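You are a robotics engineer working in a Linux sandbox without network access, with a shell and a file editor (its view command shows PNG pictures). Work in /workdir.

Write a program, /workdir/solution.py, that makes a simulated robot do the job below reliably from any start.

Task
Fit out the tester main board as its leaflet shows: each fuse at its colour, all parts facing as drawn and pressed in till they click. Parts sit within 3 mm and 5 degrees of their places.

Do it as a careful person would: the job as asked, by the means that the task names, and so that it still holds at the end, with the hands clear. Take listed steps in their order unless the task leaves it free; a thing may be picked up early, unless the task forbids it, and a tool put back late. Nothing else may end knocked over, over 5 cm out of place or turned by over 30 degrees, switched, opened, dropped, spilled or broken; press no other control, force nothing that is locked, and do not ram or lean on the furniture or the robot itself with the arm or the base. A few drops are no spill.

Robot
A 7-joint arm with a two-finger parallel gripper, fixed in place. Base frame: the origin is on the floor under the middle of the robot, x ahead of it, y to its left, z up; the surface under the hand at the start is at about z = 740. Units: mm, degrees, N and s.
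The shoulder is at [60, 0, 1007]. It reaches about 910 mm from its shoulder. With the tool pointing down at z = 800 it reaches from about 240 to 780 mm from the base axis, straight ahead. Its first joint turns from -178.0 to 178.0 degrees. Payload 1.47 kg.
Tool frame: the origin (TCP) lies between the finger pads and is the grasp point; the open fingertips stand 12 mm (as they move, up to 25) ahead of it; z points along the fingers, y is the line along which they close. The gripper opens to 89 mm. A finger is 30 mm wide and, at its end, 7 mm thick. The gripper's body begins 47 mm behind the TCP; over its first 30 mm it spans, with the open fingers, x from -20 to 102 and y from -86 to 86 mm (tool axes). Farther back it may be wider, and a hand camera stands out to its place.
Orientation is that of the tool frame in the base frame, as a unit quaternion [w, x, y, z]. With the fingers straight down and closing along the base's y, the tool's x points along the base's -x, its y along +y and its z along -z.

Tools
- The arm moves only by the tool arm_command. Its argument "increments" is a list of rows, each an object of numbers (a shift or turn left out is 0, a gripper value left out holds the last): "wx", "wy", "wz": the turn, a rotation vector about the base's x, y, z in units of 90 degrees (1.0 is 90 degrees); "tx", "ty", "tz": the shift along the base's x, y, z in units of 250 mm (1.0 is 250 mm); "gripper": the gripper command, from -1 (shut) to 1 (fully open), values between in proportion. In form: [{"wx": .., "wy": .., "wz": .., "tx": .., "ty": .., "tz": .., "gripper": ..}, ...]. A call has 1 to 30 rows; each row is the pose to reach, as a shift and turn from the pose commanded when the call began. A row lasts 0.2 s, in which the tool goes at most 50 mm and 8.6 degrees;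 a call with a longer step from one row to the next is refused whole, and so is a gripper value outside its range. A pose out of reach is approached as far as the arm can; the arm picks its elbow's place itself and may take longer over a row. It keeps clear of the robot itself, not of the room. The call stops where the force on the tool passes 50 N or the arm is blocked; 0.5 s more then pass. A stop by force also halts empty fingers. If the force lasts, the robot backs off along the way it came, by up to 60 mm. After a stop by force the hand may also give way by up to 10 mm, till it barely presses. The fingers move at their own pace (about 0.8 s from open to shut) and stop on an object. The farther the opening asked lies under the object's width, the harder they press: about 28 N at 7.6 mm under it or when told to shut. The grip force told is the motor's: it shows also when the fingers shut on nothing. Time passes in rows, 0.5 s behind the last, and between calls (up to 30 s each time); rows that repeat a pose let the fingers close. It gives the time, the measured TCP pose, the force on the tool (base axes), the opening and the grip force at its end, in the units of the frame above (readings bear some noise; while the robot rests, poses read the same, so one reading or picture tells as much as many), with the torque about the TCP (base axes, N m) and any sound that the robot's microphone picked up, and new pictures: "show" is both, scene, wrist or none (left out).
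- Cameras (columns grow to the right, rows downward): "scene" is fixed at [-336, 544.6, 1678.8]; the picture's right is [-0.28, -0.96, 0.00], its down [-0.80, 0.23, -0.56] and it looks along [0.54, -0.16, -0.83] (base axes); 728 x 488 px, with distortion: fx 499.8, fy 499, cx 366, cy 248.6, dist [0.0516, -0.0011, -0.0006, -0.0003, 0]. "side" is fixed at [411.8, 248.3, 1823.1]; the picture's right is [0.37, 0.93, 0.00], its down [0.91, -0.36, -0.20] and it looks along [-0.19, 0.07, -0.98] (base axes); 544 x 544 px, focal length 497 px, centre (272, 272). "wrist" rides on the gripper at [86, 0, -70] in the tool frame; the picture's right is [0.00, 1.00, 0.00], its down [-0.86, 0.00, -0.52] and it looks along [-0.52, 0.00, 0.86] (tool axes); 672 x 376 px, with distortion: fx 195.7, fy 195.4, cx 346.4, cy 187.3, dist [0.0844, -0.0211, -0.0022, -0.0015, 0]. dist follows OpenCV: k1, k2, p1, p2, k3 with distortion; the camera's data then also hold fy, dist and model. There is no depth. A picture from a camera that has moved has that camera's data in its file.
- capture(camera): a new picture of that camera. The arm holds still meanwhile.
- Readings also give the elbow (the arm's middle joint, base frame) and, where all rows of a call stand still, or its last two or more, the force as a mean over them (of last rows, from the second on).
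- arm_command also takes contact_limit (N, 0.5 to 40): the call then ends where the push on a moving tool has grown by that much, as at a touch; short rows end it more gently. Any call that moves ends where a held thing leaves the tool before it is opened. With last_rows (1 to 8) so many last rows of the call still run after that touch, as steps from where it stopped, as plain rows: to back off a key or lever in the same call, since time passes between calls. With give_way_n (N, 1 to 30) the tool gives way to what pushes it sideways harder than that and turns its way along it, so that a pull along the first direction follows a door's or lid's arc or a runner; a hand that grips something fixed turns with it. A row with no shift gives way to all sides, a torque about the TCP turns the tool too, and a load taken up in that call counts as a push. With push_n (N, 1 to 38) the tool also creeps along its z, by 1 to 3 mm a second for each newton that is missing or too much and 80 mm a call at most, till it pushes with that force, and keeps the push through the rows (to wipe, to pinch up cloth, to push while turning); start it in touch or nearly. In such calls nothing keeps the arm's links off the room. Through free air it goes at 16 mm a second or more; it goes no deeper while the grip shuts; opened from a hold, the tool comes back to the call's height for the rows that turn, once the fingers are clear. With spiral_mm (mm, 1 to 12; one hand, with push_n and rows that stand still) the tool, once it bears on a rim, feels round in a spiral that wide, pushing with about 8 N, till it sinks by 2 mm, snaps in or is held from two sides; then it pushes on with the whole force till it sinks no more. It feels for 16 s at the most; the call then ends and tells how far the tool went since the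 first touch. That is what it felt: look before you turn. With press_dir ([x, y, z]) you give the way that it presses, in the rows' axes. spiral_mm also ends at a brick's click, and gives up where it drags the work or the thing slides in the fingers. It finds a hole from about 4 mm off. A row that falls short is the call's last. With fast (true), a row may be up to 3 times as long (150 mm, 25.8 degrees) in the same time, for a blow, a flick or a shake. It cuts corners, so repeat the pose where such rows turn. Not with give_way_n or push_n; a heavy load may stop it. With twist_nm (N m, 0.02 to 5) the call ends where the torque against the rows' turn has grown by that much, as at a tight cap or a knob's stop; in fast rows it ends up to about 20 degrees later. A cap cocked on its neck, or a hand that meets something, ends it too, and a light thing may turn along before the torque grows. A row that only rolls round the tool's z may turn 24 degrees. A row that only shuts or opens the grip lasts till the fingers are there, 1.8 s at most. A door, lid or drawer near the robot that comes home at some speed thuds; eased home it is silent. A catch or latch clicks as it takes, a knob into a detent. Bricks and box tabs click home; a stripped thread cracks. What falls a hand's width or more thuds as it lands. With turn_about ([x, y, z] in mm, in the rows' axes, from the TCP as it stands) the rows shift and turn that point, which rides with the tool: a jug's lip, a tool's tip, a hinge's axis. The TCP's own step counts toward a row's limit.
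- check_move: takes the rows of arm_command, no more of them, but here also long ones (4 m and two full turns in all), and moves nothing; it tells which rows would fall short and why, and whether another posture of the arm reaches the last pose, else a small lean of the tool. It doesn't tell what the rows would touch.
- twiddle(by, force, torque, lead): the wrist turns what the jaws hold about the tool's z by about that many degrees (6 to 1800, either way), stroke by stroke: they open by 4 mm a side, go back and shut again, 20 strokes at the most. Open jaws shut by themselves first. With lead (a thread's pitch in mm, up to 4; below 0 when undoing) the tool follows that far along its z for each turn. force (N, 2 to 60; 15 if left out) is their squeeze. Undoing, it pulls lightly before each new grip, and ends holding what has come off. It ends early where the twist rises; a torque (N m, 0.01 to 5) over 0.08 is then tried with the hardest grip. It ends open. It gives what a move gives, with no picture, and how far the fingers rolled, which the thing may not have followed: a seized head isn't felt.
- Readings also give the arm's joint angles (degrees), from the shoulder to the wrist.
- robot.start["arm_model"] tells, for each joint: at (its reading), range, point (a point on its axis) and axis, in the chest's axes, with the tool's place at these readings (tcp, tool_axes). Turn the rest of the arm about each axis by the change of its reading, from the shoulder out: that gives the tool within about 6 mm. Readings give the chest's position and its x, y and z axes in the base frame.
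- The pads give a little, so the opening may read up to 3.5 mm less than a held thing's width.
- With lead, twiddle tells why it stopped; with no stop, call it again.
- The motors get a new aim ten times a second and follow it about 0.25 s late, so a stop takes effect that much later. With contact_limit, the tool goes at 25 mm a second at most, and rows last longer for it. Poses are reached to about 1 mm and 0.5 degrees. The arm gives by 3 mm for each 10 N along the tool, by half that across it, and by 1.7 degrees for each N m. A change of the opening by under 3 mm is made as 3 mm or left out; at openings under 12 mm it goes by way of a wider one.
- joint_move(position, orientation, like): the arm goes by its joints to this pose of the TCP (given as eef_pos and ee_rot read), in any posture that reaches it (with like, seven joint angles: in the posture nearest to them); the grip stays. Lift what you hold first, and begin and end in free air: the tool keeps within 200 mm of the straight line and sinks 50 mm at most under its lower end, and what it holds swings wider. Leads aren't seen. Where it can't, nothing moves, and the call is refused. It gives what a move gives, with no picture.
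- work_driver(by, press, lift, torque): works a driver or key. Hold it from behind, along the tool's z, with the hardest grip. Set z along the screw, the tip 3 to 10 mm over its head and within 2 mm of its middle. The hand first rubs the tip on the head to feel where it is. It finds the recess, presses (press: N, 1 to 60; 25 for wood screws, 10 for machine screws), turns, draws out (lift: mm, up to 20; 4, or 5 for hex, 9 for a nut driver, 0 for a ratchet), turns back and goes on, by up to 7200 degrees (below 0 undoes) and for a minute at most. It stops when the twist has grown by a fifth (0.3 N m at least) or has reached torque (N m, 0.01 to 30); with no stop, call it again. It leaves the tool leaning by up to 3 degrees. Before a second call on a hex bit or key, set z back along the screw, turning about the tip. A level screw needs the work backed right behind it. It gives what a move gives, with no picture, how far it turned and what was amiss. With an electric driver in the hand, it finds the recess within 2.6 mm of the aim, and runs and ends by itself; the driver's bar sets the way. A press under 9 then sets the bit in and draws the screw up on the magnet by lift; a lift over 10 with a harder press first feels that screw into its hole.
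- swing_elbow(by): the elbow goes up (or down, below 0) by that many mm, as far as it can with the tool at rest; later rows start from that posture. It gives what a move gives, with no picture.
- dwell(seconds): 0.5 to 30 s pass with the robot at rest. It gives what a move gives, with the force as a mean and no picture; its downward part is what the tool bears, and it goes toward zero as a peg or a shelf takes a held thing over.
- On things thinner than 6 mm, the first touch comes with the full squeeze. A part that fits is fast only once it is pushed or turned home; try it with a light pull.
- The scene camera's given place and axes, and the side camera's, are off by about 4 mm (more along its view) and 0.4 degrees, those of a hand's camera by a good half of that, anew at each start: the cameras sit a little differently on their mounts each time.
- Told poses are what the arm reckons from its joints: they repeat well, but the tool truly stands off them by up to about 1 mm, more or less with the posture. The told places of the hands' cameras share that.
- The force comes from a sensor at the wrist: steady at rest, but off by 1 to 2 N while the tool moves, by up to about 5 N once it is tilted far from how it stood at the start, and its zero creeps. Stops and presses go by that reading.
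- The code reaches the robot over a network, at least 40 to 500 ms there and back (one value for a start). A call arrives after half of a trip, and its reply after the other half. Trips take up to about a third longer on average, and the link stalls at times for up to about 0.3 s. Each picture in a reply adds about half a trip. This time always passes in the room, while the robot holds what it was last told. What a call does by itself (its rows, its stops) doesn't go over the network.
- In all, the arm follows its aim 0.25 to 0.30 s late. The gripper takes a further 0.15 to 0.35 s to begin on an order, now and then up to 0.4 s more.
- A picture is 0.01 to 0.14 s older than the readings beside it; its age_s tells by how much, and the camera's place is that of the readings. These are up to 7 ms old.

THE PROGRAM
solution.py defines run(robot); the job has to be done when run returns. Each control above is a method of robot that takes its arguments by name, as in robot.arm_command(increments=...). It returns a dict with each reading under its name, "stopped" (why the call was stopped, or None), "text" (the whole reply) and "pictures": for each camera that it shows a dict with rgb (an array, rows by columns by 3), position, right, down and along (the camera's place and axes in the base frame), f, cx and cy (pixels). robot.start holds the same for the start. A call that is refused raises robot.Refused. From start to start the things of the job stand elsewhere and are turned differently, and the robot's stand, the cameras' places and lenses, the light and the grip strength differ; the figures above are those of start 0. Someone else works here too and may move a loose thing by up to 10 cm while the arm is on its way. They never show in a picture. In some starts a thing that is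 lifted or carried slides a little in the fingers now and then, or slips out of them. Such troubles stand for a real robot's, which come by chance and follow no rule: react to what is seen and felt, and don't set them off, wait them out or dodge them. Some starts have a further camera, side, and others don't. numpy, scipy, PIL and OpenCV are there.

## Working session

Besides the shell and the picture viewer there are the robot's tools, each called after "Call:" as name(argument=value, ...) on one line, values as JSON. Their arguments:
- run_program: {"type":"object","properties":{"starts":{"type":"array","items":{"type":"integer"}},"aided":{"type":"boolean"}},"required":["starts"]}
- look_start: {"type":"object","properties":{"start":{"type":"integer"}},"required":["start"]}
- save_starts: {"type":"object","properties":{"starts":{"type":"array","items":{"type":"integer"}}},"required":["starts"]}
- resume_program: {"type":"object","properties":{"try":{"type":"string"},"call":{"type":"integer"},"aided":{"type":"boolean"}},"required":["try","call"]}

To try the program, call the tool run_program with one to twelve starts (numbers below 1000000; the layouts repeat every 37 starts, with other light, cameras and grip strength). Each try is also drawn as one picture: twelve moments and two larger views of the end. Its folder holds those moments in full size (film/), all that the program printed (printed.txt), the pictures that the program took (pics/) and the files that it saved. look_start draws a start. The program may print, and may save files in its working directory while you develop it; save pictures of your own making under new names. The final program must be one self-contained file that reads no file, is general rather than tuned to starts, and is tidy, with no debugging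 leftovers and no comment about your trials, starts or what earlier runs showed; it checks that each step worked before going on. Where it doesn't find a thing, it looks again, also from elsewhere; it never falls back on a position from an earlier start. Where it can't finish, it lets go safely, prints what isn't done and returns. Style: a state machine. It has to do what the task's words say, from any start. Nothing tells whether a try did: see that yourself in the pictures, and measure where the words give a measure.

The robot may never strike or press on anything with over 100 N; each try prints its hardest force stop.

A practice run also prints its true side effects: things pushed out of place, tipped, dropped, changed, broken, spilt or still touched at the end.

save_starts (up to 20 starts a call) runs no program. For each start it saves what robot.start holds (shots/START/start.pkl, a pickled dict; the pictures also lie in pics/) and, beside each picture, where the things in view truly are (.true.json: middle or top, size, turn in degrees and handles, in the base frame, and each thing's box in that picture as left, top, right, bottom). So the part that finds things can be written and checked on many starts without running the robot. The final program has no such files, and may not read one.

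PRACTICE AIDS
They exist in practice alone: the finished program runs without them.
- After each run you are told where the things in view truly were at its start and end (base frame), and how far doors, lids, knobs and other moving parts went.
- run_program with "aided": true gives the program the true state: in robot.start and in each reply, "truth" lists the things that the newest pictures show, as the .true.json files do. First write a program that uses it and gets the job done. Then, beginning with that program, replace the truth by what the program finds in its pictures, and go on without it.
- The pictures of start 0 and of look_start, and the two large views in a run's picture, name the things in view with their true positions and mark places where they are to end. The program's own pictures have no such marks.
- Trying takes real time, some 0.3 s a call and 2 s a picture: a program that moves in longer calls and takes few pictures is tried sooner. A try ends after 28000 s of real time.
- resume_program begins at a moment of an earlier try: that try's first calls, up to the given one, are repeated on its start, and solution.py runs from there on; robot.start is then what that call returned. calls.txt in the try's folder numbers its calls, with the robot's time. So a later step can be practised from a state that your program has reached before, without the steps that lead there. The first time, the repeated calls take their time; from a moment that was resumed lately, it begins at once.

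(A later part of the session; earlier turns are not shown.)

```bash
cd /workdir && cat src/50_plan.py
```

```text
# ---------------------------------------------------------------- planning

GRASP = np.dtype([("pose", float, (4, 4)), ("attitude", int), ("span", int), ("width", float),
                  ("hold", float), ("opening", int), ("score", float)])


@lru_cache(None)
def grasps_of(shape):
    """Ways to hold a shape by two opposite sides.

    Each has the tool's pose in the shape's frame, a number for its attitude, the shape's greatest
    span between the fingers, the width gripped, and the side of a square as large as the contact.
    """
    found = []
    for axis in range(3):
        cells = grid(*[[0] if a == axis else np.arange(shape.bounds[0, a] + 0.4, shape.bounds[1, a], 1.5) for a in range(3)])
        inside = np.delete((cells[:, None] > shape.low - 0.4) & (cells[:, None] < shape.high + 0.4), axis, 2).all(2)
        cells, inside = cells[inside.any(1)], inside[inside.any(1)]
        top, bottom = np.where(inside, shape.high[:, axis], -99).max(1), np.where(inside, shape.low[:, axis], 99).min(1)
        for angle in np.arange(0, 360, 7.5):
            across = np.eye(3)[axis]
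            along = about(across, angle) @ np.roll(across, 1)
            side = np.cross(across, along)
            u, v = cells @ side, cells @ along
            offset, tip = grid(np.arange(-18, 19, 3.0), np.r_[5:16:0.75, 16:31:1.5]).T
            middle, tip = offset + u[cells[:, 2] >= 0].mean(), tip + v.min()
            margin = np.minimum(15.5 - abs(u - middle[:, None]), tip[:, None] - v)
            high, low = np.where(margin > -1.5, top, -99).max(1), np.where(margin > -1.5, bottom, 99).min(1)
            snug = np.exp(np.minimum((top - bottom) - (high - low)[:, None], 0) / 2)
            hold = 1.5 * np.sqrt((snug * np.clip(margin / 1.5 + 0.2, 0, 1) * (cells[:, 2] >= 0)).sum(1))
            places = (np.outer(middle, side) + np.outer(tip - finger_tip(np.clip(high - low, 0, 88)), along)
                      + np.outer(high + low, across) / 2)
            for sign in (1, -1):
                rows = np.zeros(len(hold), GRASP)
                rows["pose"] = pose(np.transpose([sign * side, sign * across, along]), places)
                rows["attitude"], rows["span"], rows["width"], rows["hold"] = len(found), round(shape.size[axis]), high - low, hold
                rows["score"] = 5 * np.minimum(hold / 18, 1) ** 0.5 - abs(offset) / 25 - (tip - v.min()) / 60 - (0, 0.7, 2)[axis]
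                found.append(rows[hold > 4.5])
    return np.concatenate(found)


def room(relief, tools, spans, openings):
    """A score for the room that the hand has at each pose; minus infinity where it does not fit."""
    scores = np.full(len(tools), -np.inf)
    upright = (tools[:, 2, 2] < -0.34) & (abs(tools[:, 2, 1]) < 0.75)
    for width, opening in set(zip(spans[upright], openings[upright])):
        fingers, body = finger_points(width, opening), body_points(opening)
        each = np.flatnonzero(upright & (spans == width) & (openings == opening))
        tight = relief.gap(tools[each], fingers, Relief.TIGHT)
        slanted = np.flatnonzero(abs(tools[each, 2, 1]) > 0.08)
        for back in (8, 16, 25):
            on_the_way = relief.gap(backed(tools[each[slanted]], back), fingers, Relief.TIGHT)
            tight[slanted] = np.minimum(tight[slanted], on_the_way)
        each, tight = each[tight > 0], tight[tight > 0]
        clearance = relief.gap(tools[each], body, Relief.ROOMY)
        each, tight, clearance = (values[clearance > 4] for values in (each, tight, clearance))
        scores[each] = (np.minimum(tight, 2.5) / 6 + np.minimum(clearance, 16) / 12
                        + 1.5 * (relief.gap(tools[each], fingers, Relief.SNUG) > 0)
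                        + 0.5 * (relief.gap(tools[each], fingers, Relief.ROOMY) > 0)
                        - 3.5 * (1.1 + tools[each, 2, 2]) ** 2 - 4 * tools[each, 2, 1] ** 2 - 3.7)
    return scores


def best_of_each(groups, scores, count):
    """The numbers of the best member of each group, the best first."""
    order = np.argsort(-scores)[:np.isfinite(scores).sum()]
    return order[np.sort(np.unique(groups[order], return_index=True)[1])][:count]


def resting(shape, down):
    """The pose of a shape on the table over the origin, with one of its directions pointing down."""
    T = pose(swing(np.array(down), -Z)) @ pose(p=-shape.middle)
    return lifted(T, TABLE - shape.lowest(T))


def on_bare_table(T, grasps, play):
    return grasps["score"] + room(Relief([]), T @ grasps["pose"], grasps["span"], grasps["span"] + play)


@lru_cache(None)
def sequels(shape, down):
    """The best grasps on a resting shape among those that come from near its top."""
    grasps = grasps_of(shape)
    scores = on_bare_table(resting(shape, down), grasps, 14) - 5 * grasps["pose"][:, 2, 2]
    return grasps[best_of_each(grasps["attitude"], scores, 4)]


class Plan:
    """To take a part with a grasp and bring it to a goal, which is a seat or a place on the table."""

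    def __init__(self, part, grasp, goal, seat, postures, score=0):
        self.part, self.grasp, self.goal, self.seat, self.score = part, grasp.copy(), goal, seat, score
        self.pick_posture, self.place_posture = postures


class Planner:
    """Finds ways to move one part; one that is in the way has to leave its place."""
    RELEASE = 8

    def __init__(self, arm, scene, part, in_the_way=False):
        self.arm, self.scene, self.part, self.shape, self.in_the_way = arm, scene, part, part.shape, in_the_way
        self.relief = arm.relief(scene.bodies(part))
        self.picks, self.postures = np.zeros(0, GRASP), {}

    def handiness(self, tools, spans, openings):
        """The room for the hand at some poses, less a rough cost of stretching or folding the arm."""
        reach = norm(tools[:, :3, 3] - 250 * tools[:, :3, 2] - self.arm.model.shoulder, axis=1)
        return room(self.relief, tools, spans, openings) - (np.maximum(abs(reach - 470) - 180, 0) / 70) ** 2

    def skewed(self, grasps, skew):
        """Grasps turned about the vertical, which take the part by its edges."""
        grasps["pose"] = inv(self.part.pose) @ nudged(self.part.pose, (0, 0, 0, 0, 0, skew), self.shape.middle) @ grasps["pose"]
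        across = inv(grasps["pose"])[:, 1] @ np.c_[self.shape.corners.reshape(-1, 3), np.ones(8 * len(self.shape.low))].T
        grasps["span"], grasps["width"] = np.minimum(4 * np.ceil(abs(across).max(1) / 2), 74), np.nan
        return grasps

    def find_picks(self, skew=0):
        """Lists the grasps that the arm can take on the part where it lies, and a posture for each attitude."""
        grasps = grasps_of(self.shape).copy()
        if skew:
            grasps = self.skewed(grasps[grasps["hold"] > 7], skew)
        tools, fits = self.part.pose @ grasps["pose"], np.full(len(grasps), -np.inf)
        for play, cost in ((14, 0), (8, 0.6), (4, 1.6)):
            tight = np.flatnonzero(fits < -1.2 - cost)
            score = self.handiness(tools[tight], grasps["span"][tight], grasps["span"][tight] + play) - cost
            better = tight[score > fits[tight]]
            fits[better], grasps["opening"][better] = score[score > fits[tight]], grasps["span"][better] + play
        grasps["score"] += fits
        for failed in self.part.failed_grasps:
            grasps["score"] -= 2 * np.exp(-(angle_between(tools, failed) / 25) ** 2)
        leaders = best_of_each(grasps["attitude"], grasps["score"], 90)
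        cost = np.full(grasps["attitude"].max() + 1, np.inf)
        if len(leaders):
            q, strain = self.arm.postures(tools[leaders], self.relief)
            cost[grasps["attitude"][leaders]] = strain.min(1)
            self.postures = dict(zip(grasps["attitude"][leaders], q[np.arange(len(q)), strain.argmin(1)]))
        grasps["score"] -= cost[grasps["attitude"]]
        self.picks = grasps[np.isfinite(grasps["score"])]
        return self

    def holding(self, plan):
        """Leaves only the grasp that the hand has on the part."""
        self.picks, self.postures = np.array([plan.grasp]), {plan.grasp["attitude"]: plan.pick_posture}
        return self

    def best(self, grasps, goals, scores, groups, seat=None):
        """The best plan among pairs of a grasp and a goal, once the room and the reach there count."""
        tools = goals @ grasps["pose"]
        scores = scores + self.handiness(tools, grasps["span"], grasps["span"] + self.RELEASE)
        leaders = best_of_each(groups, scores, 36)
        if len(leaders):
            q, strain = self.arm.postures(tools[leaders], self.relief)
            first = np.array([self.postures[attitude] for attitude in grasps["attitude"][leaders]])
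            total = scores[leaders, None] - strain - (abs(q - first[:, None]).max(2) / 250) ** 2
            i, j = np.unravel_index(total.argmax(), total.shape)
            if np.isfinite(total[i, j]):
                return Plan(self.part, grasps[leaders[i]], goals[leaders[i]], seat, (first[i], q[i, j]), total[i, j])

    def insertion(self, seat):
        """A plan that takes the part straight to a seat."""
        firm = self.picks[(self.picks["hold"] > 5.5) & (self.picks["score"] > self.picks["score"].max() - 6)]
        turns = [np.eye(4), HALF_TURN][:1 + self.part.kind.reversible]
        grasps, flip = np.tile(firm, len(turns)), np.repeat(np.arange(len(turns)), len(firm))
        scores = grasps["score"] + np.minimum(grasps["hold"] - 10, 0) / 4
        return self.best(grasps, (seat @ turns)[flip], scores, 2 * grasps["attitude"] + flip, seat)

    def spots(self):
        """Places on the bare table, well apart, and a score for each."""
        free = cv2.distanceTransform((self.relief.height[0] < TABLE + 1).astype(np.uint8), cv2.DIST_L2, 5)
        places = grid(np.arange(-375, 361, 5), np.arange(-145, 181, 5))
        clear, way = free[tuple((places - Relief.CORNER).astype(int).T)], norm(places - self.part.middle[:2], axis=1)
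        reach = norm(places - self.arm.model.shoulder[:2], axis=1)
        brink = np.minimum(places[:, 1] - BENCH.bounds[0, 1], BENCH.bounds[1, 0] - places[:, 0])
        scores = (np.minimum(clear - 40, 0) / 12 + np.minimum(brink - 60, 0) / 25 - way / 700
                  - (np.maximum(abs(reach - 470) - 120, 0) / 120) ** 2 - 3 * (self.in_the_way & (way < 70)))
        scores[(clear < self.shape.size.max() / 2 + 6) | (places[:, 1] > 50) & (abs(places[:, 0]) < 280)] = -np.inf
        chosen = []
        while len(chosen) < 7 and np.isfinite(scores.max()):
            chosen.append((places[scores.argmax()], scores.max()))
            scores[norm(places - chosen[-1][0], axis=1) < 70] = -np.inf
        return chosen

    def parking(self, downs, cost=0):
        """A plan that sets the part down, handy to take up again, with one of some directions pointing down."""
        options, spots = [], self.spots()
        for down in map(tuple, downs):
            rest, again = resting(self.shape, down), sequels(self.shape, down)
            picks = best_of_each(self.picks["attitude"], on_bare_table(rest, self.picks, self.RELEASE), 8)
            goals = [(pose(about(Z, yaw), (*place, 0)) @ rest, worth) for place, worth in spots for yaw in range(0, 360, 30)]
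            if len(picks) and goals:
                tools = np.concatenate([goal @ again["pose"] for goal, _ in goals])
                spans = np.tile(again["span"], len(goals))
                later = self.handiness(tools, spans, spans + 14).reshape(len(goals), -1).max(1)
                later = np.maximum(later - max(later.max(), -3), -5)
                options += [(i, goal, worth + bonus) for i in picks for (goal, worth), bonus in zip(goals, later)]
        if options:
            each, goals, worth = map(np.array, zip(*options))
            lottery = 0.6 * np.random.default_rng(self.part.moves).random(len(each))
            return self.best(self.picks[each], goals, self.picks["score"][each] + worth + lottery - cost, np.arange(len(each)))

    def shifting(self, cost=0):
        """A plan that sets the part down elsewhere, the same way up."""
        return self.parking([-self.part.pose[2, :3]], cost)

    def turns_left(self, down):
        """How often a part that rests with a direction pointing down has to be set down anew."""
        return 1.0 * (abs(down[..., 1]) < 0.7) if self.part.kind.reversible else np.round(down[..., 2] + 1)

    def idling(self):
        """The cost of a move that turns the part no nearer to its seat."""
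        return 0 if self.in_the_way else 3 + 1.5 * self.part.moves

    def plan(self, seats):
        """The best plan with the listed grasps, counting each further handling against it; None if there is none."""
        if not len(self.picks):
            return None
        plans, now = [], self.turns_left(-self.part.pose[2, :3])
        for plan in filter(None, map(self.insertion, seats)):
            plans.append(plan)
            if plan.score > 1.5:
                return plan
        rests = self.shape.rests[abs(self.shape.rests).max(1) > 0.97]
        turns = self.turns_left(rests) + 0.25 * (abs(rests[:, 0]) > 0.5)
        for left in np.unique(turns):
            cost = 1.5 + 2.5 * (left - np.clip(now - 1, 0, left)) + (left >= now) * self.idling()
            if all(plan.score < self.picks["score"].max() - cost for plan in plans):
                plans += filter(None, [self.parking(rests[turns == left], cost)])
        return best_plan(plans)

    def fetching(self):
        """The best plan that takes the part askew, to set it down where it is handier."""
        return best_plan(self.find_picks(skew).shifting(6 + self.idling()) for skew in (-40, -20, 20, 40))


def best_plan(plans):
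    return max(filter(None, plans), key=lambda plan: plan.score, default=None)
```

```bash
cd /workdir && cat src/34_parts.py src/32_bench.py
```

```text
# ---------------------------------------------------------------- finding the parts

FACES = turn([0 * X, 90 * X, -90 * X, 180 * X, 90 * Y, -90 * Y])
QUARTER_TURNS = (about(Z, np.arange(4) * 90)[:, None] @ FACES).reshape(-1, 3, 3)


class Fit:
    """A pose of a shape and how well it explains some pictures.

    `colours` and `edges` tell how well each match; `lead` is its score's lead over other ways to lie.
    """

    def __init__(self, shape, patches, T, moves, reaches=(3, 2, 2)):
        self.pose, self.edges = align_edges(shape, patches, T, moves, reaches)
        (evidence,), (self.area,) = evidence_for(shape, patches, self.pose[None], 1.2)
        self.colours = evidence / (self.area + 50)
        self.score, self.lead = evidence + 2.5 * self.edges * shape.typical_area, 0

    @property
    def quality(self):
        return self.colours + 2.5 * self.edges


def evidence_for(shape, patches, poses, step):
    """The evidence for poses, less a penalty for reaching into the fixtures, and the area shown."""
    score, area = np.sum([patch.match(shape, poses, step) for patch in patches], axis=0) / len(patches)
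    under = TABLE - 1 - shape.lowest(poses)
    inside = -2 - ground().gap(poses, shape.core, Relief.TIGHT)
    return score - 60 * np.maximum(np.maximum(under, inside), 0), area


def improve(shape, patches, poses, moves, step=2.5, rounds=6):
    return climb(lambda tries: evidence_for(shape, patches, tries, step)[0], poses, moves, shape.middle, rounds)


def distinct(poses, scores, count, angle):
    """The best poses that differ from one another."""
    chosen = []
    for i in np.argsort(-scores)[:600]:
        if len(chosen) < count and np.all((angle_between(poses[chosen], poses[i]) > angle)
                                          | (norm(poses[chosen, :3, 3] - poses[i, :3, 3], axis=1) > 9)):
            chosen.append(i)
    return poses[chosen]


def at_rest(shape, T):
    """The nearest pose in which the shape rests on a level top, and the moves that keep it so."""
    downs = shape.rests @ T[:3, :3].T
    T = nudged(T, np.r_[0, 0, 0, rotvec(swing(downs[downs[:, 2].argmin()], -Z))], shape.middle)
    gap = shape.lowest(T) - TABLE
    return (lifted(T, -gap), SLIDE) if gap < 5 else (T, LEVEL)


def judge(kind, patches, poses):
    """The best fit near some poses: as they are, turned back to front, or laid to rest."""
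    shape = kind.shape
    if not kind.reversible:
        poses = np.concatenate([poses, poses @ HALF_TURN])
    poses = distinct(*improve(shape, patches, poses, 1.3 * FREE), 4, 15)
    fits = [Fit(shape, patches, T, FREE) for T in poses]
    for T, moves in [at_rest(shape, fit.pose) for fit in fits]:
        fits.append(Fit(shape, patches, improve(shape, patches, T[None], moves)[0][0], moves))
        fits[-1].score *= 1.03
    best = max(fits, key=lambda fit: fit.score)
    best.lead = best.score - max([0] + [fit.score for fit in fits if kind.turned(fit.pose, best.pose) > 30])
    return best


def search(kind, patches, point):
    """The best fit of a kind of part near a point, however it may lie; None if nothing comes close."""
    shape, rng = kind.shape, np.random.default_rng(1)
    body = shape.corners[0].mean(0)
    level = (about(Z, np.arange(0, 360, 12))[:, None] @ FACES).reshape(-1, 3, 3)
    R = np.concatenate([np.tile(level, (6, 1, 1)), Rotation.random(2000, random_state=1).as_matrix()])
    poses = pose(R, point + rng.normal(size=(len(R), 3)) * 3.5 - R @ body)
    poses = distinct(poses, evidence_for(shape, patches[:4], poses, 4.5)[0], 40, 25)
    poses, scores = improve(shape, patches[:4], poses, 4 * FREE, 4.5, 7)
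    if scores.max() < 200:
        return None
    rolled = poses[scores.argmax()] @ pose(QUARTER_TURNS, shape.middle - QUARTER_TURNS @ shape.middle)
    poses = np.concatenate([distinct(poses, scores, 8, 25), rolled])
    return judge(kind, patches, distinct(*improve(shape, patches, poses, 2.5 * FREE, 3.5), 4, 25))


def fit_in_hand(kind, view, bodies, expected, tool):
    """The fit of a held part where it is expected, unless it is clearly back to front or has slid.

    One view tells little along its line of sight, so the part is not moved that way without need.
    """
    shape, (x, y, z) = kind.shape, tool[:3, :3].T
    middle = apply(expected, shape.middle[None])[0]
    patches = [view.patch(middle, 42, 2).against(bodies)]
    across = np.c_[[np.cross(y, unit(middle - view.eye)), 0.2 * y], np.zeros((2, 3))]
    along_pads = np.c_[[x, 0.2 * y, z, 0 * y], np.outer((0, 0, 0, 3), y)]
    still, reversed_fit = (Fit(shape, patches, T, across) for T in (expected, expected @ HALF_TURN))
    seeds = distinct(*improve(shape, patches, np.array([expected] * 4), 3 * along_pads, 2.5, 8), 2, 8)
    rivals = [Fit(shape, patches, T, along_pads) for T in seeds] + [reversed_fit]
    return max([still] + [fit for fit in rivals if fit.score > still.score + (0.3 if fit is reversed_fit else 0.7) * shape.typical_area], key=lambda fit: fit.score)


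class Part:
    """A part on the bench: where it lies, the views taken since it got there, its seat once it is in."""

    def __init__(self, kind, fit, views):
        self.kind, self.shape, self.fit, self.pose, self.views = kind, kind.shape, fit, fit.pose, list(views)
        self.seat, self.moves, self.failed_grasps, self.examined = None, 0, [], False

    @property
    def doubtful(self):
        return not self.examined and (self.fit.lead < 250 or self.fit.quality < 1.3 * self.kind.believable)

    @property
    def middle(self):
        return apply(self.pose, self.shape.middle[None])[0]


class Scene:
    """What is known to stand on the bench."""

    def __init__(self):
        self.foams, self.parts = [(shape, pose(p=place)) for shape, place in FOAMS], []

    def bodies(self, *without):
        return FIXTURES + self.foams + [(part.shape, part.pose) for part in self.parts if part not in without]

    def loose(self):
        return [part for part in self.parts if part.seat is None]

    def free_seats(self, kind):
        return [seat for seat in kind.seats if not any(part.seat is seat for part in self.parts)]

    def open_seats(self, part):
        """The free seats for a part on which no other part lies."""
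        others = Relief([(other.shape, other.pose) for other in self.loose() if other is not part])
        return [seat for seat in self.free_seats(part.kind) if others.gap(seat, part.shape.skin(4.5)[0], Relief.SNUG) > 0]

    def missing(self, kind):
        return len(kind.seats) - sum(part.kind is kind for part in self.parts)

    def patches(self, views, point, without=None):
        """Cut-outs round a point from the nearest views that show it, each from another side."""
        chosen = []
        for view in nearest_views(views, point, 12):
            if len(chosen) < 6 and all(unit(view.eye - point) @ unit(other.eye - point) < 0.99 for other in chosen):
                chosen.append(view)
        return [view.patch(point, 42, 1.5).against(self.bodies(without)) for view in chosen]

    def refit(self, part):
        patches = self.patches(part.views, part.middle, part)
        if patches:
            part.fit = judge(part.kind, patches, part.pose[None])
            part.pose = part.fit.pose

    def votes(self, views, points, paints):
        """How far the views agree that each point has each paint, where nothing known has it."""
        total, count = np.zeros((len(points), len(paints))), np.ones((len(points), 1))
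        for view in views:
            spot, shown = view.spots(points)
            if shown.any():
                depth, gain = view.evidence(self.bodies(), paints)
                gain = cv2.GaussianBlur(np.maximum(gain, 0), (0, 0), 2).reshape(gain.shape)
                shown &= view.local(points)[:, 2] < depth[spot]
                weight = (shown * (200 / norm(points - view.eye, axis=1)) ** 2)[:, None]
                total, count = total + weight * np.sqrt(gain[spot] / 3), count + weight
        return total / count

    def wanted(self, kind):
        """Whether parts of a kind are missing, not counting those that fit badly."""
        sure = [part for part in self.parts if part.kind is kind and part.fit.quality > 1.4 * kind.believable]
        return self.missing(kind) > 0 or len(sure) < len(kind.seats)

    def discover(self, views, low=(-400, -195), high=(405, 215)):
        """Adds the missing parts that the views show between two corners of the bench."""
        kinds, known = [kind for kind in KINDS if self.missing(kind) > 0], len(self.parts)
        paints = sorted({kind.paint for kind in KINDS})
        points = grid(np.arange(low[0], high[0], 5), np.arange(low[1], high[1], 5), np.arange(TABLE + 4, 46, 5))
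        votes, searches = self.votes(views, points, paints), 0
        surroundings = Relief([(SURROUNDINGS, np.eye(4))])
        while searches < 50:
            votes[:, [not any(self.wanted(kind) for kind in kinds if kind.paint == paint) for paint in paints]] = 0
            i, j = np.unravel_index(votes.argmax(), votes.shape)
            if votes[i, j] < 0.27:
                break
            likely = [kind for kind in kinds if votes[i, paints.index(kind.paint)] > 0.6 * votes[i, j]]
            votes[norm(points - points[i], axis=1) < 16, j] = 0
            patches = self.patches(views, points[i])
            if not patches or np.median([patch.central(paints[j]) for patch in patches]) < 0.5:
                continue
            searches += 1
            fits = [(search(kind, patches, points[i]), kind) for kind in likely]
            fit, kind = max(fits, key=lambda found: found[0].score if found[0] else 0)
            if fit and fit.quality > kind.believable:
                part = Part(kind, fit, views)
                if surroundings.gap(pose(p=part.middle * (1, 1, 0)), TABLE * Z[None], Relief.TIGHT) >= 0:
                    self.parts.append(part)
                near = abs(apply(inv(fit.pose), points) - kind.shape.middle) - kind.shape.size / 2
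                votes[near.max(1) < 4] = 0
                votes[near.max(1) < 14, j] *= 0.6
        for part in self.parts[known:]:
            self.refit(part)
        for part in sorted(self.parts[known:], key=lambda part: part.fit.quality):
            if self.missing(part.kind) < 0 or part.fit.quality < part.kind.believable:
                self.parts.remove(part)

    def start_over(self, views):
        """Finds the foams and all loose parts anew."""
        self.foams = [(shape, slide_to_fit(views, shape, T, 14)) for shape, T in self.foams]
        self.parts = [part for part in self.parts if part.seat is not None]
        self.discover(views)

    def revise(self, views, point):
        """Refits or drops the loose parts near a point, and finds those that have come there."""
        for part in self.loose():
            if norm((part.middle - point)[:2]) < 60 and len(self.patches(views, part.middle, part)) > 1:
                part.views = views + [view for view in part.views if self.shows(part, views)]
                self.refit(part)
                if part.fit.quality < 1.3 * part.kind.believable:
                    self.parts.remove(part)
        known = len(self.parts)
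        self.discover(views, np.maximum(point[:2] - 130, (-400, -195)), np.minimum(point[:2] + 130, (405, 215)))
        for part in self.parts[known:] + [part for part in self.parts if norm((part.middle - point)[:2]) < 30]:
            part.examined = norm((part.middle - point)[:2]) < 60

    def shows(self, part, views):
        """Whether some views show a part just where it is thought to be."""
        fit = Fit(part.shape, self.patches(views, part.middle, part), part.pose, FREE)
        return fit.quality > part.kind.believable and norm((fit.pose - part.pose)[:3, 3]) < 2

    def confirm(self, part, view):
        """Whether one view shows a part about where it is thought to be; if so, corrects its place."""
        patches = self.patches([view], part.middle, part)
        if not patches:
            return False
        slid = improve(part.shape, patches, part.pose[None], 2 * SLIDE)[0][0]
        fits = [Fit(part.shape, patches, T, SLIDE) for T in (part.pose, slid)]
        fit = fits[int(fits[1].score > 1.1 * fits[0].score)]
        if fit.quality > part.kind.believable:
            part.pose, part.views = fit.pose, part.views + [view]
        return fit.quality > part.kind.believable

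    def put(self, part, T):
        """Notes that a part has been moved; it then comes first in the list."""
        part.pose, part.views, part.failed_grasps, part.examined = T, [], [], True
        self.parts.insert(0, self.parts.pop(self.parts.index(part)))

    def in_seat(self, part, views):
        patches = self.patches(views, part.middle, part)
        fit, reversed_fit = (Fit(part.shape, patches, T, FREE) for T in (part.pose, part.pose @ HALF_TURN))
        return fit.quality > 0.6 * part.kind.believable and reversed_fit.score < 1.2 * fit.score

# ---------------------------------------------------------------- finding the board

FREE = np.diag([1.0, 1, 1, 3, 3, 3])
LEVEL, SLIDE = FREE[[0, 1, 2, 5]], FREE[[0, 1, 5]]


def from_above(view, xs, ys, z):
    """The picture laid out on a level plane, with rows along x."""
    at = view.project(grid(xs, ys, [z])).reshape(len(xs), len(ys), 2)
    shown = cv2.remap(1 - view.blind, at, None, cv2.INTER_NEAREST)
    return cv2.remap(view.rgb, at, None, cv2.INTER_LINEAR) * shown[..., None]


def spot_board(views, height):
    """A rough pose of the green board between its pink foams, or None; views are in the base frame."""
    ticks, near = np.arange(-960, 961, 8.0), np.arange(-320, 321, 8.0)
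    green = pink = np.float32(0)
    for view in views:
        r, g, b = np.moveaxis(from_above(view, ticks, ticks, height) + 8, 2, 0)
        green = green + (g > 1.15 * np.maximum(r, b))
        pink = pink + ((r > 1.22 * g) & (b > 0.85 * g) & (r > 1.15 * b))
    best, found = 400, None
    for yaw in range(-180, 180, 3):
        R = about(Z, yaw)
        x, y = abs(grid(near, near) @ R[:2, :2]).T.reshape(2, len(near), -1)
        board = 1.5 * ((x < 140) & (y < 84)) - 0.5 * ((x < 165) & (y < 109))
        foams = 1.0 * ((abs(x - 238) < 52) & (y < 90)) - ((x < 175) & (y < 90))
        fits = [cv2.filter2D(np.minimum(seen, 2), -1, mask.astype(np.float32))
                for seen, mask in ((green, board), (pink, foams))]
        score = (fits[0] + fits[1]) * (np.minimum(*fits) > 100)
        score *= np.add.outer(ticks * R[0, 1], ticks * R[1, 1]) > 0
        i, j = np.unravel_index(score.argmax(), score.shape)
        if score[i, j] > best:
            best, found = score[i, j], pose(R, (ticks[i], ticks[j], height))
    return found


def table_colours(view):
    """The picture's colours at places where there is mostly bare table."""
    points = grid(np.arange(-400, 400, 8), np.arange(-175, 220, 8), [TABLE])
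    x, y = abs(points[:, 0]), points[:, 1]
    spot, shown = view.spots(points[(x > 335) | (y < -100) & (x < 185) | (y < -155) | (y > 125) & (x > 240)])
    return view.rgb[spot][shown]


def balance(view, gain):
    """Takes out the camera's colour cast with `gain`, then evens out the exposure."""
    colours = table_colours(view) * gain
    greys = colours[norm(tones(colours)[:, 1:], axis=1) < 0.1].mean(1)
    view.rgb *= gain * (np.clip(GREY / np.median(greys), 0.8, 1.25) if len(greys) > 60 else 1)


def climb(score, poses, moves, pivot, rounds, brood=16):
    """Improves each pose by ever smaller random mixes of some moves; gives poses and scores."""
    rng = np.random.default_rng(0)
    for i in range(rounds):
        mix = rng.normal(size=(len(poses), brood, len(moves))) * 0.75 ** i
        mix *= rng.random(mix.shape) < 0.6
        mix[:, 0] = 0
        tries = nudged(poses[:, None], mix @ moves, pivot)
        scores = score(tries.reshape(-1, 4, 4)).reshape(-1, brood)
        poses = tries[np.arange(len(tries)), scores.argmax(1)]
    return poses, scores.max(1)


def align_edges(shape, patches, T, moves, reaches):
    """Moves a pose till the shape's edges lie on the pictures'; also gives the share that then do."""
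    for reach in reaches:
        found = [patch.edges(shape, T, 1.5, reach, patch.depth) for patch in patches]
        points, slopes, misses, weights = map(np.concatenate, zip(*found))
        rows = twist_rows(points, slopes, apply(T, shape.middle[None])) @ moves.T
        mix = robust_solve(rows, misses, weights, reach / 3, np.full(len(moves), 3.0))
        T = nudged(T, mix @ moves, shape.middle)
    return T, weights @ np.exp(-(misses - rows @ mix) ** 2) / (len(weights) + 10)


def nearest_views(views, point, count):
    showing = [view for view in views if view.spots(point)[1]]
    return sorted(showing, key=lambda view: norm(view.eye - point))[:count]


def slide_to_fit(views, shape, T, spread):
    """Shifts and turns a large thing on the table until its colours and edges match."""
    patches = [view.patch(T[:3, 3], 0.75 * shape.size.max() + 30, 0.7).against([(BENCH, np.eye(4))])
               for view in nearest_views(views, T[:3, 3], 6)]
    poses, scores = climb(lambda poses: sum(patch.match(shape, poses, 7)[0] for patch in patches),
                          np.array([T] * 3), spread * SLIDE * [1, 1, 1, 1, 1, 0.1], shape.middle, 12, 24)
    return align_edges(shape, patches, poses[scores.argmax()], SLIDE, (4, 3, 2))[0]


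def calibrate(views, board):
    """Fits the board's pose and the camera's seat on the hand to the board's edges in many views."""
    views = [view for view in views if view.spots(board[:3, 3])[1]]
    told, mount = [view.camera for view in views], np.eye(4)
    errors = np.zeros((len(views), 6))
    for reach in (6, 5, 4, 3, 3, 2, 2):
        rows, misses, weights = [], [], []
        for i, view in enumerate(views):
            view.camera = nudged(told[i] @ mount, errors[i])
            points, slopes, miss, weight = view.edges(BOARD, board, 5, reach)
            row = np.zeros((len(points), 2 + len(views), 6))
            row[:, 0] = twist_rows(points, slopes, board[:3, 3])
            row[:, 1] = -twist_rows(view.local(points), slopes @ view.camera[:3, :3], 0)
            row[:, 2 + i] = -twist_rows(points, slopes, view.eye)
            rows.append(row.reshape(len(points), row.shape[1] * 6))
            misses.append(miss)
            weights.append(weight)
        rows, misses, weights = map(np.concatenate, (rows, misses, weights))
        prior = np.r_[0.01, 0.01, 0.01, 1e7, 1e7, 0.01, [0.01] * 6, [20, 20, 20, 300, 300, 300] * len(views)]
        x = robust_solve(rows, misses, weights, reach / 4, prior, np.r_[[0] * 12, -errors.ravel()])
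        board, mount = nudged(board, x[:6]), mount @ nudged(np.eye(4), x[6:12])
        errors += x[12:].reshape(-1, 6)
    for view, camera in zip(views, told):
        view.camera = camera
    return board, mount, weights @ (abs(misses) < 0.7) / weights.sum()
```

```bash
cd /workdir && cat src/10_math.py src/20_shape.py src/22_models.py src/24_relief.py
```

```text
"""Fits out the tester main board: load modules, relays, fuses, terminal blocks, controller.

Lengths are in mm, angles in degrees, poses are 4 x 4 matrices. Once the board is found, all is
reckoned in the bench frame: origin in the middle of the board's top face, x along its rows,
y toward the leaflet, z up. A part's frame has the same axes when the part is seated; its
origin is in the middle of the face that then rests on the socket.
"""
import itertools
from functools import cached_property, lru_cache

import cv2
import numpy as np
from numpy.linalg import inv, norm
from scipy.spatial import ConvexHull
from scipy.spatial.transform import Rotation

X, Y, Z = np.eye(3)


# ---------------------------------------------------------------- geometry

def unit(v):
    return v / (norm(v, axis=-1, keepdims=True) + 1e-12)


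def turn(w):
    """Rotation matrices of rotation vectors."""
    w = np.radians(np.asarray(w, float))
    a = norm(w, axis=-1)[..., None, None] + 1e-12
    k = np.cross(np.eye(3), w[..., None, :]) / a
    return np.eye(3) + np.sin(a) * k + (1 - np.cos(a)) * k @ k


def about(axis, angle):
    return turn(np.multiply.outer(angle, axis))


def swing(a, b):
    """The least rotation that takes direction a to direction b."""
    axis = np.cross(a, b)
    return about(unit(axis + 1e-9 * np.cross(a, (0.3, 0.5, 0.8))), np.degrees(np.arctan2(norm(axis), a @ b)))


def rotvec(R):
    return Rotation.from_matrix(R).as_rotvec(degrees=True)


def angle_between(A, B):
    """Angle between the orientations of poses."""
    trace = (A[..., :3, :3] * B[..., :3, :3]).sum((-1, -2))
    return np.degrees(np.arccos(np.clip((trace - 1) / 2, -1, 1)))


def pose(R=np.eye(3), p=(0, 0, 0)):
    R, p = np.asarray(R, float), np.asarray(p, float)
    T = np.zeros(np.broadcast_shapes(R.shape[:-2], p.shape[:-1]) + (4, 4))
    T[..., :3, :3], T[..., :3, 3], T[..., 3, 3] = R, p, 1
    return T


def apply(T, points):
    return points @ T[..., :3, :3].swapaxes(-1, -2) + T[..., None, :3, 3]


def lifted(T, height):
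    return pose(p=np.multiply.outer(height, Z)) @ T


def nudged(T, change, pivot=(0, 0, 0)):
    """Poses shifted by change[:3] and turned by change[3:] about their own point `pivot`."""
    change = np.asarray(change, float)
    R = turn(change[..., 3:]) @ T[..., :3, :3]
    return pose(R, T[..., :3, 3] + change[..., :3] + (T[..., :3, :3] - R) @ pivot)


def grid(*axes):
    return np.stack(np.meshgrid(*axes, indexing="ij"), -1).reshape(-1, len(axes)).astype(float)


# ---------------------------------------------------------------- shapes

def box(paint, x, y, z, sharp=True):
    """A painted box with the given spans; only a sharp one shows clean edges."""
    return (*sorted(x), *sorted(y), *sorted(z), PAINT[paint], sharp)


def span(middle, size):
    return middle - size / 2, middle + size / 2


def cut(low, high, origin, rays):
    """Where rays enter boxes (infinite where they miss), and the axis of the face they enter by."""
    near, far, face = np.float32(0), np.float32(np.inf), 0
    for axis in range(3):
        rate = 1 / (rays[..., axis] + 1e-9)
        a, b = (low[..., axis] - origin[..., axis]) * rate, (high[..., axis] - origin[..., axis]) * rate
        enter = np.minimum(a, b)
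        face = np.where(enter > near, axis, face)
        near, far = np.maximum(near, enter), np.minimum(far, np.maximum(a, b))
    return np.where(near < far, near, np.inf), face


class Shape:
    """A rigid thing made of boxes."""
    DIRECTIONS = unit(np.random.default_rng(0).normal(size=(300, 3)))

    def __init__(self, *boxes):
        boxes = np.array(boxes, float)
        self.low, self.high = boxes[:, 0:6:2], boxes[:, 1:6:2]
        self.paint, self.sharp = boxes[:, 6].astype(int), boxes[:, 7] > 0
        self.corners = self.low[:, None] + grid(*[(0, 1)] * 3) * (self.high - self.low)[:, None]
        self.bounds = np.array([self.low.min(0), self.high.max(0)])
        self.middle, self.size = self.bounds.mean(0), self.bounds[1] - self.bounds[0]
        self.typical_area = 0.45 * self.size @ np.roll(self.size, 1)
        self.core = self.middle + grid(*[(-1, 0, 1)] * 3) * np.maximum(self.size / 2 - (4, 4, 10), 0)

    def lowest(self, poses):
        return (poses[..., 2, :3] @ self.corners.reshape(-1, 3).T).min(-1) + poses[..., 2, 3]

    @cached_property
    def rests(self):
        """The directions that point down in the ways that the shape can rest on a level top."""
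        centre = np.average((self.low + self.high) / 2, 0, (self.high - self.low).prod(1))
        facets = np.unique(ConvexHull(self.corners.reshape(-1, 3) - centre).equations.round(3), axis=0)
        plumb_lines = unit(facets[:, None, :3] + 0.1 * self.DIRECTIONS)
        through = (plumb_lines @ facets[:, :3].T / -facets[:, 3]).argmax(2)
        return unit(facets[(through == np.arange(len(facets))[:, None]).all(1), :3])

    def cast(self, origin, rays):
        """Range, box and face axis of the first hit of each ray."""
        reach, face = cut(self.low, self.high, origin[..., None, :], rays[:, None])
        each, first = np.arange(len(rays)), reach.argmin(1)
        return reach[each, first], first, face[each, first]

    @lru_cache(None)
    def skin(self, step):
        """Points all over the outside, their normals scaled by their share of area, their paints."""
        rows = []
        for low, high, paint in zip(self.low, self.high, self.paint):
            count = np.maximum(1, np.round((high - low) / step)).astype(int)
            cell = (high - low) / count
            for axis, side in itertools.product(range(3), (0, 1)):
                ticks = [low[a] + (np.arange(count[a]) + 0.5) * cell[a] for a in range(3)]
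                ticks[axis] = [(low, high)[side][axis]]
                normal = np.eye(3)[axis] * (2 * side - 1) * cell.prod() / cell[axis]
                rows += [(*point, *normal, paint) for point in grid(*ticks) if norm(normal) > 0.9]
        rows = np.array(rows)
        probe = (rows[:, :3] + 0.01 * unit(rows[:, 3:6]))[:, None]
        rows = rows[~((probe > self.low) & (probe < self.high)).all(2).any(1)]
        return rows[:, :3], rows[:, 3:6], rows[:, 6].astype(int)

    @lru_cache(None)
    def exposure(self, step):
        """For each of DIRECTIONS, which points of the skin the shape itself leaves uncovered."""
        points, normals, _ = self.skin(step)
        normals = unit(normals)
        return np.array([np.isinf(self.cast(points + 0.01 * normals, direction + normals * np.maximum(
            0, 0.15 - normals @ direction)[:, None])[0]) for direction in self.DIRECTIONS], np.float32)

    @lru_cache(None)
    def wire(self, step):
        """Points along the edges of all boxes, the edges' directions and the boxes' numbers."""
        rows = []
        for i, (low, high) in enumerate(zip(self.low, self.high)):
            for axis in np.flatnonzero(high - low > 2.5):
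                ticks = [(a, b) if b - a > 0.3 else (max(a, b, key=abs),) for a, b in zip(low, high)]
                count = int((high - low)[axis] / step) + 2
                ticks[axis] = np.linspace(low[axis], high[axis], count + 1)[1:-1]
                rows += [(*point, *np.eye(3)[axis], i) for point in grid(*ticks)]
        rows = np.array(rows)
        return rows[:, :3], rows[:, 3:6], rows[:, 6].astype(int)


# ---------------------------------------------------------------- the bench and its parts

TABLE = -14.0
HALF_TURN = pose(about(Z, 180))
COLUMNS = (-108, -52, 4, 60)
MODULE_ROW, RELAY_ROW, FUSE_ROW, TERMINAL_ROW, LABEL_ROW = 58, 19, -20, -59, -36.8
MODULE_SEAT, RELAY_SEAT, FUSE_SEAT, TERMINAL_SEAT = 8.5, 10.75, 14.7, 10
CONTROLLER_SEAT = (113, 9.8, 8.6)
FUSE_COLOURS = ("green", "red", "yellow", "orange")


def socket(paint, x, y, size, top, slots):
    """A socket with dark slots, which are given as (x, y, width, depth) from its middle."""
    return [box(paint, span(x, size[0]), span(y, size[1]), (0, top))] + [
        box("black", span(x + dx, width), span(y + dy, depth), (top, top + 0.05), paint == "white")
        for dx, dy, width, depth in slots]


def board_shape():
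    boxes = [box("laminate", span(0, 279), span(0, 167.4), (-1.6, 0)),
             box("metal", span(0, 284), span(0, 174), (TABLE, -10), False),
             box("metal", span(0, 322), span(0, 20), (TABLE, -10), False)]
    for x, colour in zip(COLUMNS, FUSE_COLOURS):
        boxes += socket("black", x, MODULE_ROW, (30, 24), MODULE_SEAT, [])
        boxes += socket("white", x, RELAY_ROW, (30.4, 24.4), RELAY_SEAT, [(0, -6, 20, 2), (0, 6, 12, 2)])
        boxes += socket("black", x, FUSE_ROW, (32, 12), FUSE_SEAT, [])
        boxes += socket("green", x, TERMINAL_ROW, (33, 12.4), TERMINAL_SEAT, [(0, 0, 28, 7)])
        boxes += [box("white", span(x, 34.8), span(LABEL_ROW, 14.8), (0, 0.05)),
                  box(colour, span(x, 32), span(LABEL_ROW, 12), (0, 0.1), False)]
    x, y, top = CONTROLLER_SEAT
    return Shape(*boxes, *socket("black", x, y, (26, 48), top, []))


BOARD = board_shape()
BENCH = Shape(box("table", (-900, 400), (-185, 260), (TABLE - 20, TABLE)))
LEAFLET = Shape(box("anything", span(0, 420), (0, 1), (-5, 297)))
LEAFLET_POSE = pose(about(X, -29.8), (0, 109.5, TABLE + 5))
FOAMS = ((Shape(box("pink", span(0, 116), span(0, 239), (TABLE, TABLE + 20))), (-255, -23.5, 0)),
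         (Shape(box("pink", span(0, 116), span(0, 183), (TABLE, TABLE + 20))), (255, 4.5, 0)))
FIXTURES = [(BENCH, np.eye(4)), (BOARD, np.eye(4)), (LEAFLET, LEAFLET_POSE)]
SURROUNDINGS = Shape(box("anything", (-560, 680), (260, 320), (TABLE, 900)),
                     box("anything", (412, 680), (-480, 260), (TABLE, -4)),
                     box("anything", (440, 680), (-480, 5), (TABLE, 35)),
                     box("anything", (-560, -400), (-135, 12), (TABLE, 0)),
                     box("anything", (-560, -460), (50, 260), (TABLE, 90)),
                     box("anything", (-460, -415), (140, 175), (TABLE, -5)))

MODULE = Shape(
    box("purple", span(0, 32), span(0, 23.7), (2.5, 4.1)),
    box("fins", span(0, 29.9), (-11.4, 2.7), (4.1, 7.3), False),
    *[box("fins", span(4.07 * (i - 3.5), 1.5), (-11.5, 2.8), (4.1, 21)) for i in range(8)],
    box("gaps", span(0, 28), (-11, 2.3), (7.3, 20.5), False),
    *[box("black", span(x, 6.2), span(7.3, 6.2), (4.1, 15), False) for x in (-8, 8)],
    *[box("metal", span(x, 5.4), span(7.3, 5.4), (15, 15.1), False) for x in (-8, 8)],
    *[box("black", span(0, width), span(y, 2.5), (0, 2.5), False) for y, width in ((-8, 21), (8, 13))],
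    *[box("gold", span(0, width), span(y, 0.6), (-7, 0), False) for y, width in ((-8, 20), (8, 12))])
RELAY = Shape(
    box("blue", span(0, 27.4), span(0, 21.4), (4, 33.5)),
    box("black", span(0, 27.8), span(0, 21.8), (0, 4)),
    box("lettering", span(0, 21.4), (1.7, 6.8), (33.5, 33.55), False),
    box("lettering", span(0, 21), (-5.2, -1.7), (33.5, 33.55), False),
    *[box("gold", span(x, 4.8), span(y, 1.2), (-8.1, 0))
      for x, y in ((-6.5, -6), (0, -6), (6.5, -6), (-3.25, 6), (3.25, 6))])
TERMINAL = Shape(
    box("green", span(0, 30.6), span(0, 14.4), (0, 19.6)),
    box("green", span(0, 27.2), span(0, 5), (-8.2, 0)),
    *[box("hole", span(7.6 * (i - 1.5), 4.8), (-7.25, -7.2), (6.7, 13.3)) for i in range(4)],
    *[box("screw", span(7.6 * (i - 1.5), 4), span(0.7, 4), (19.6, 19.65), False) for i in range(4)])
CONTROLLER = Shape(
    box("maroon", span(0, 26), span(0, 52), (2.5, 4.1)),
    box("metal", span(0, 23.6), (-10.8, 24.9), (4.1, 11.9)),
    box("white", span(0, 20), (-4.9, 19.3), (11.9, 11.95)),
    box("metal", span(0, 8.6), (-26.6, -19.5), (4.1, 7.2)),
    *[box("black", span(x, 2.5), span(0, 40), (0, 2.5), False) for x in (-9, 9)],
    *[box("gold", span(x, 0.6), span(0, length), (-7, 0), False) for x, length in ((-9, 29), (9, 39))])


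def fuse_shape(colour):
    return Shape(box(colour, span(0, 29), span(0, 6.5), (0, 18.3)),
                 box(colour, span(0, 29), span(0, 8.6), (18.3, 21.3)),
                 *[box("metal", span(x, 8.2), span(0, 1), (-12.6, 0)) for x in (-8, 8)])


class Kind:
    """A sort of part: its shape, the poses that it is to end in, the least quality of a true fit."""

    def __init__(self, name, shape, seats, believable, reversible=False):
        self.name, self.shape, self.believable, self.reversible = name, shape, believable, reversible
        self.paint, self.seats = shape.paint[0], [pose(p=seat) for seat in seats]

    def turned(self, A, B):
        """The angle between two poses of such a part."""
        return min(angle_between(A, B), angle_between(A @ HALF_TURN, B) if self.reversible else 180)


STEPS = (
    [Kind("load module", MODULE, [(x, MODULE_ROW, MODULE_SEAT) for x in COLUMNS], 1.45)],
    [Kind("relay", RELAY, [(x, RELAY_ROW, RELAY_SEAT) for x in COLUMNS], 2.2)],
    [Kind(f"{colour} fuse", fuse_shape(colour), [(x, FUSE_ROW, FUSE_SEAT)], 2.0, True)
     for x, colour in zip(COLUMNS, FUSE_COLOURS)],
    [Kind("terminal block", TERMINAL, [(x, TERMINAL_ROW, TERMINAL_SEAT) for x in COLUMNS], 2.2)],
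    [Kind("controller", CONTROLLER, [CONTROLLER_SEAT], 1.6)])
KINDS = [kind for step in STEPS for kind in step]



# ---------------------------------------------------------------- free space

class Relief:
    """Height maps of bodies, one for each of MARGINS by which the bodies are widened."""
    MARGINS, CORNER, SIZE = (1, 3, 6, 14), np.array([-560, -480]), np.array([1240, 800])
    TIGHT, SNUG, ROOMY, WIDE = range(4)

    def __init__(self, bodies):
        self.height = np.full((len(self.MARGINS), *self.SIZE), TABLE, np.float32)
        for shape, T in bodies:
            window, height = self.tile(shape, T.tobytes())
            np.maximum(self.height[window], height, out=self.height[window])

    @classmethod
    @lru_cache(64)
    def tile(cls, shape, packed_pose):
        T = np.frombuffer(packed_pose).reshape(4, 4)
        corners = apply(T, shape.corners)[..., :2] - cls.CORNER
        first, last = (np.clip(ends, 0, cls.SIZE).astype(int) for ends in (corners.min(1) - 2, corners.max(1) + 2))
        start, stop = np.maximum(first.min(0) - 15, 0), np.minimum(last.max(0) + 15, cls.SIZE)
        height = np.full(stop - start, TABLE, np.float32)
        for low, high, a, b in zip(shape.low, shape.high, first, last):
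            above = grid(np.arange(a[0], b[0]), np.arange(a[1], b[1]), [1000]) + [*cls.CORNER, 0]
            top = 1000 - cut(low - [0.3, 0.3, 0], high + [0.3, 0.3, 0], apply(inv(T), above), -T[2, :3])[0]
            window = height[a[0] - start[0]:b[0] - start[0], a[1] - start[1]:b[1] - start[1]]
            np.maximum(window, top.reshape(b - a), out=window)
        discs = [cv2.getStructuringElement(cv2.MORPH_ELLIPSE, (2 * r + 1,) * 2) for r in cls.MARGINS]
        return np.s_[:, start[0]:stop[0], start[1]:stop[1]], np.array([cv2.dilate(height, disc) for disc in discs])

    def gaps(self, poses, points, level):
        """How far above the map each point is when it rides on each pose."""
        points = np.c_[points, np.ones(len(points))].T.astype(np.float32)
        x, y, z = np.moveaxis(poses[..., :3, :], -2, 0).astype(np.float32) @ points
        i, j = (np.clip(v + np.float32(0.5 - corner), 0, size - 1).astype(np.int32)
                for v, corner, size in zip((x, y), self.CORNER, self.SIZE))
        return z - self.height[level].take(i * self.SIZE[1] + j)

    def gap(self, poses, points, level):
        return self.gaps(poses, points, level).min(-1)


@lru_cache(None)
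def ground():
    return Relief(FIXTURES)
```

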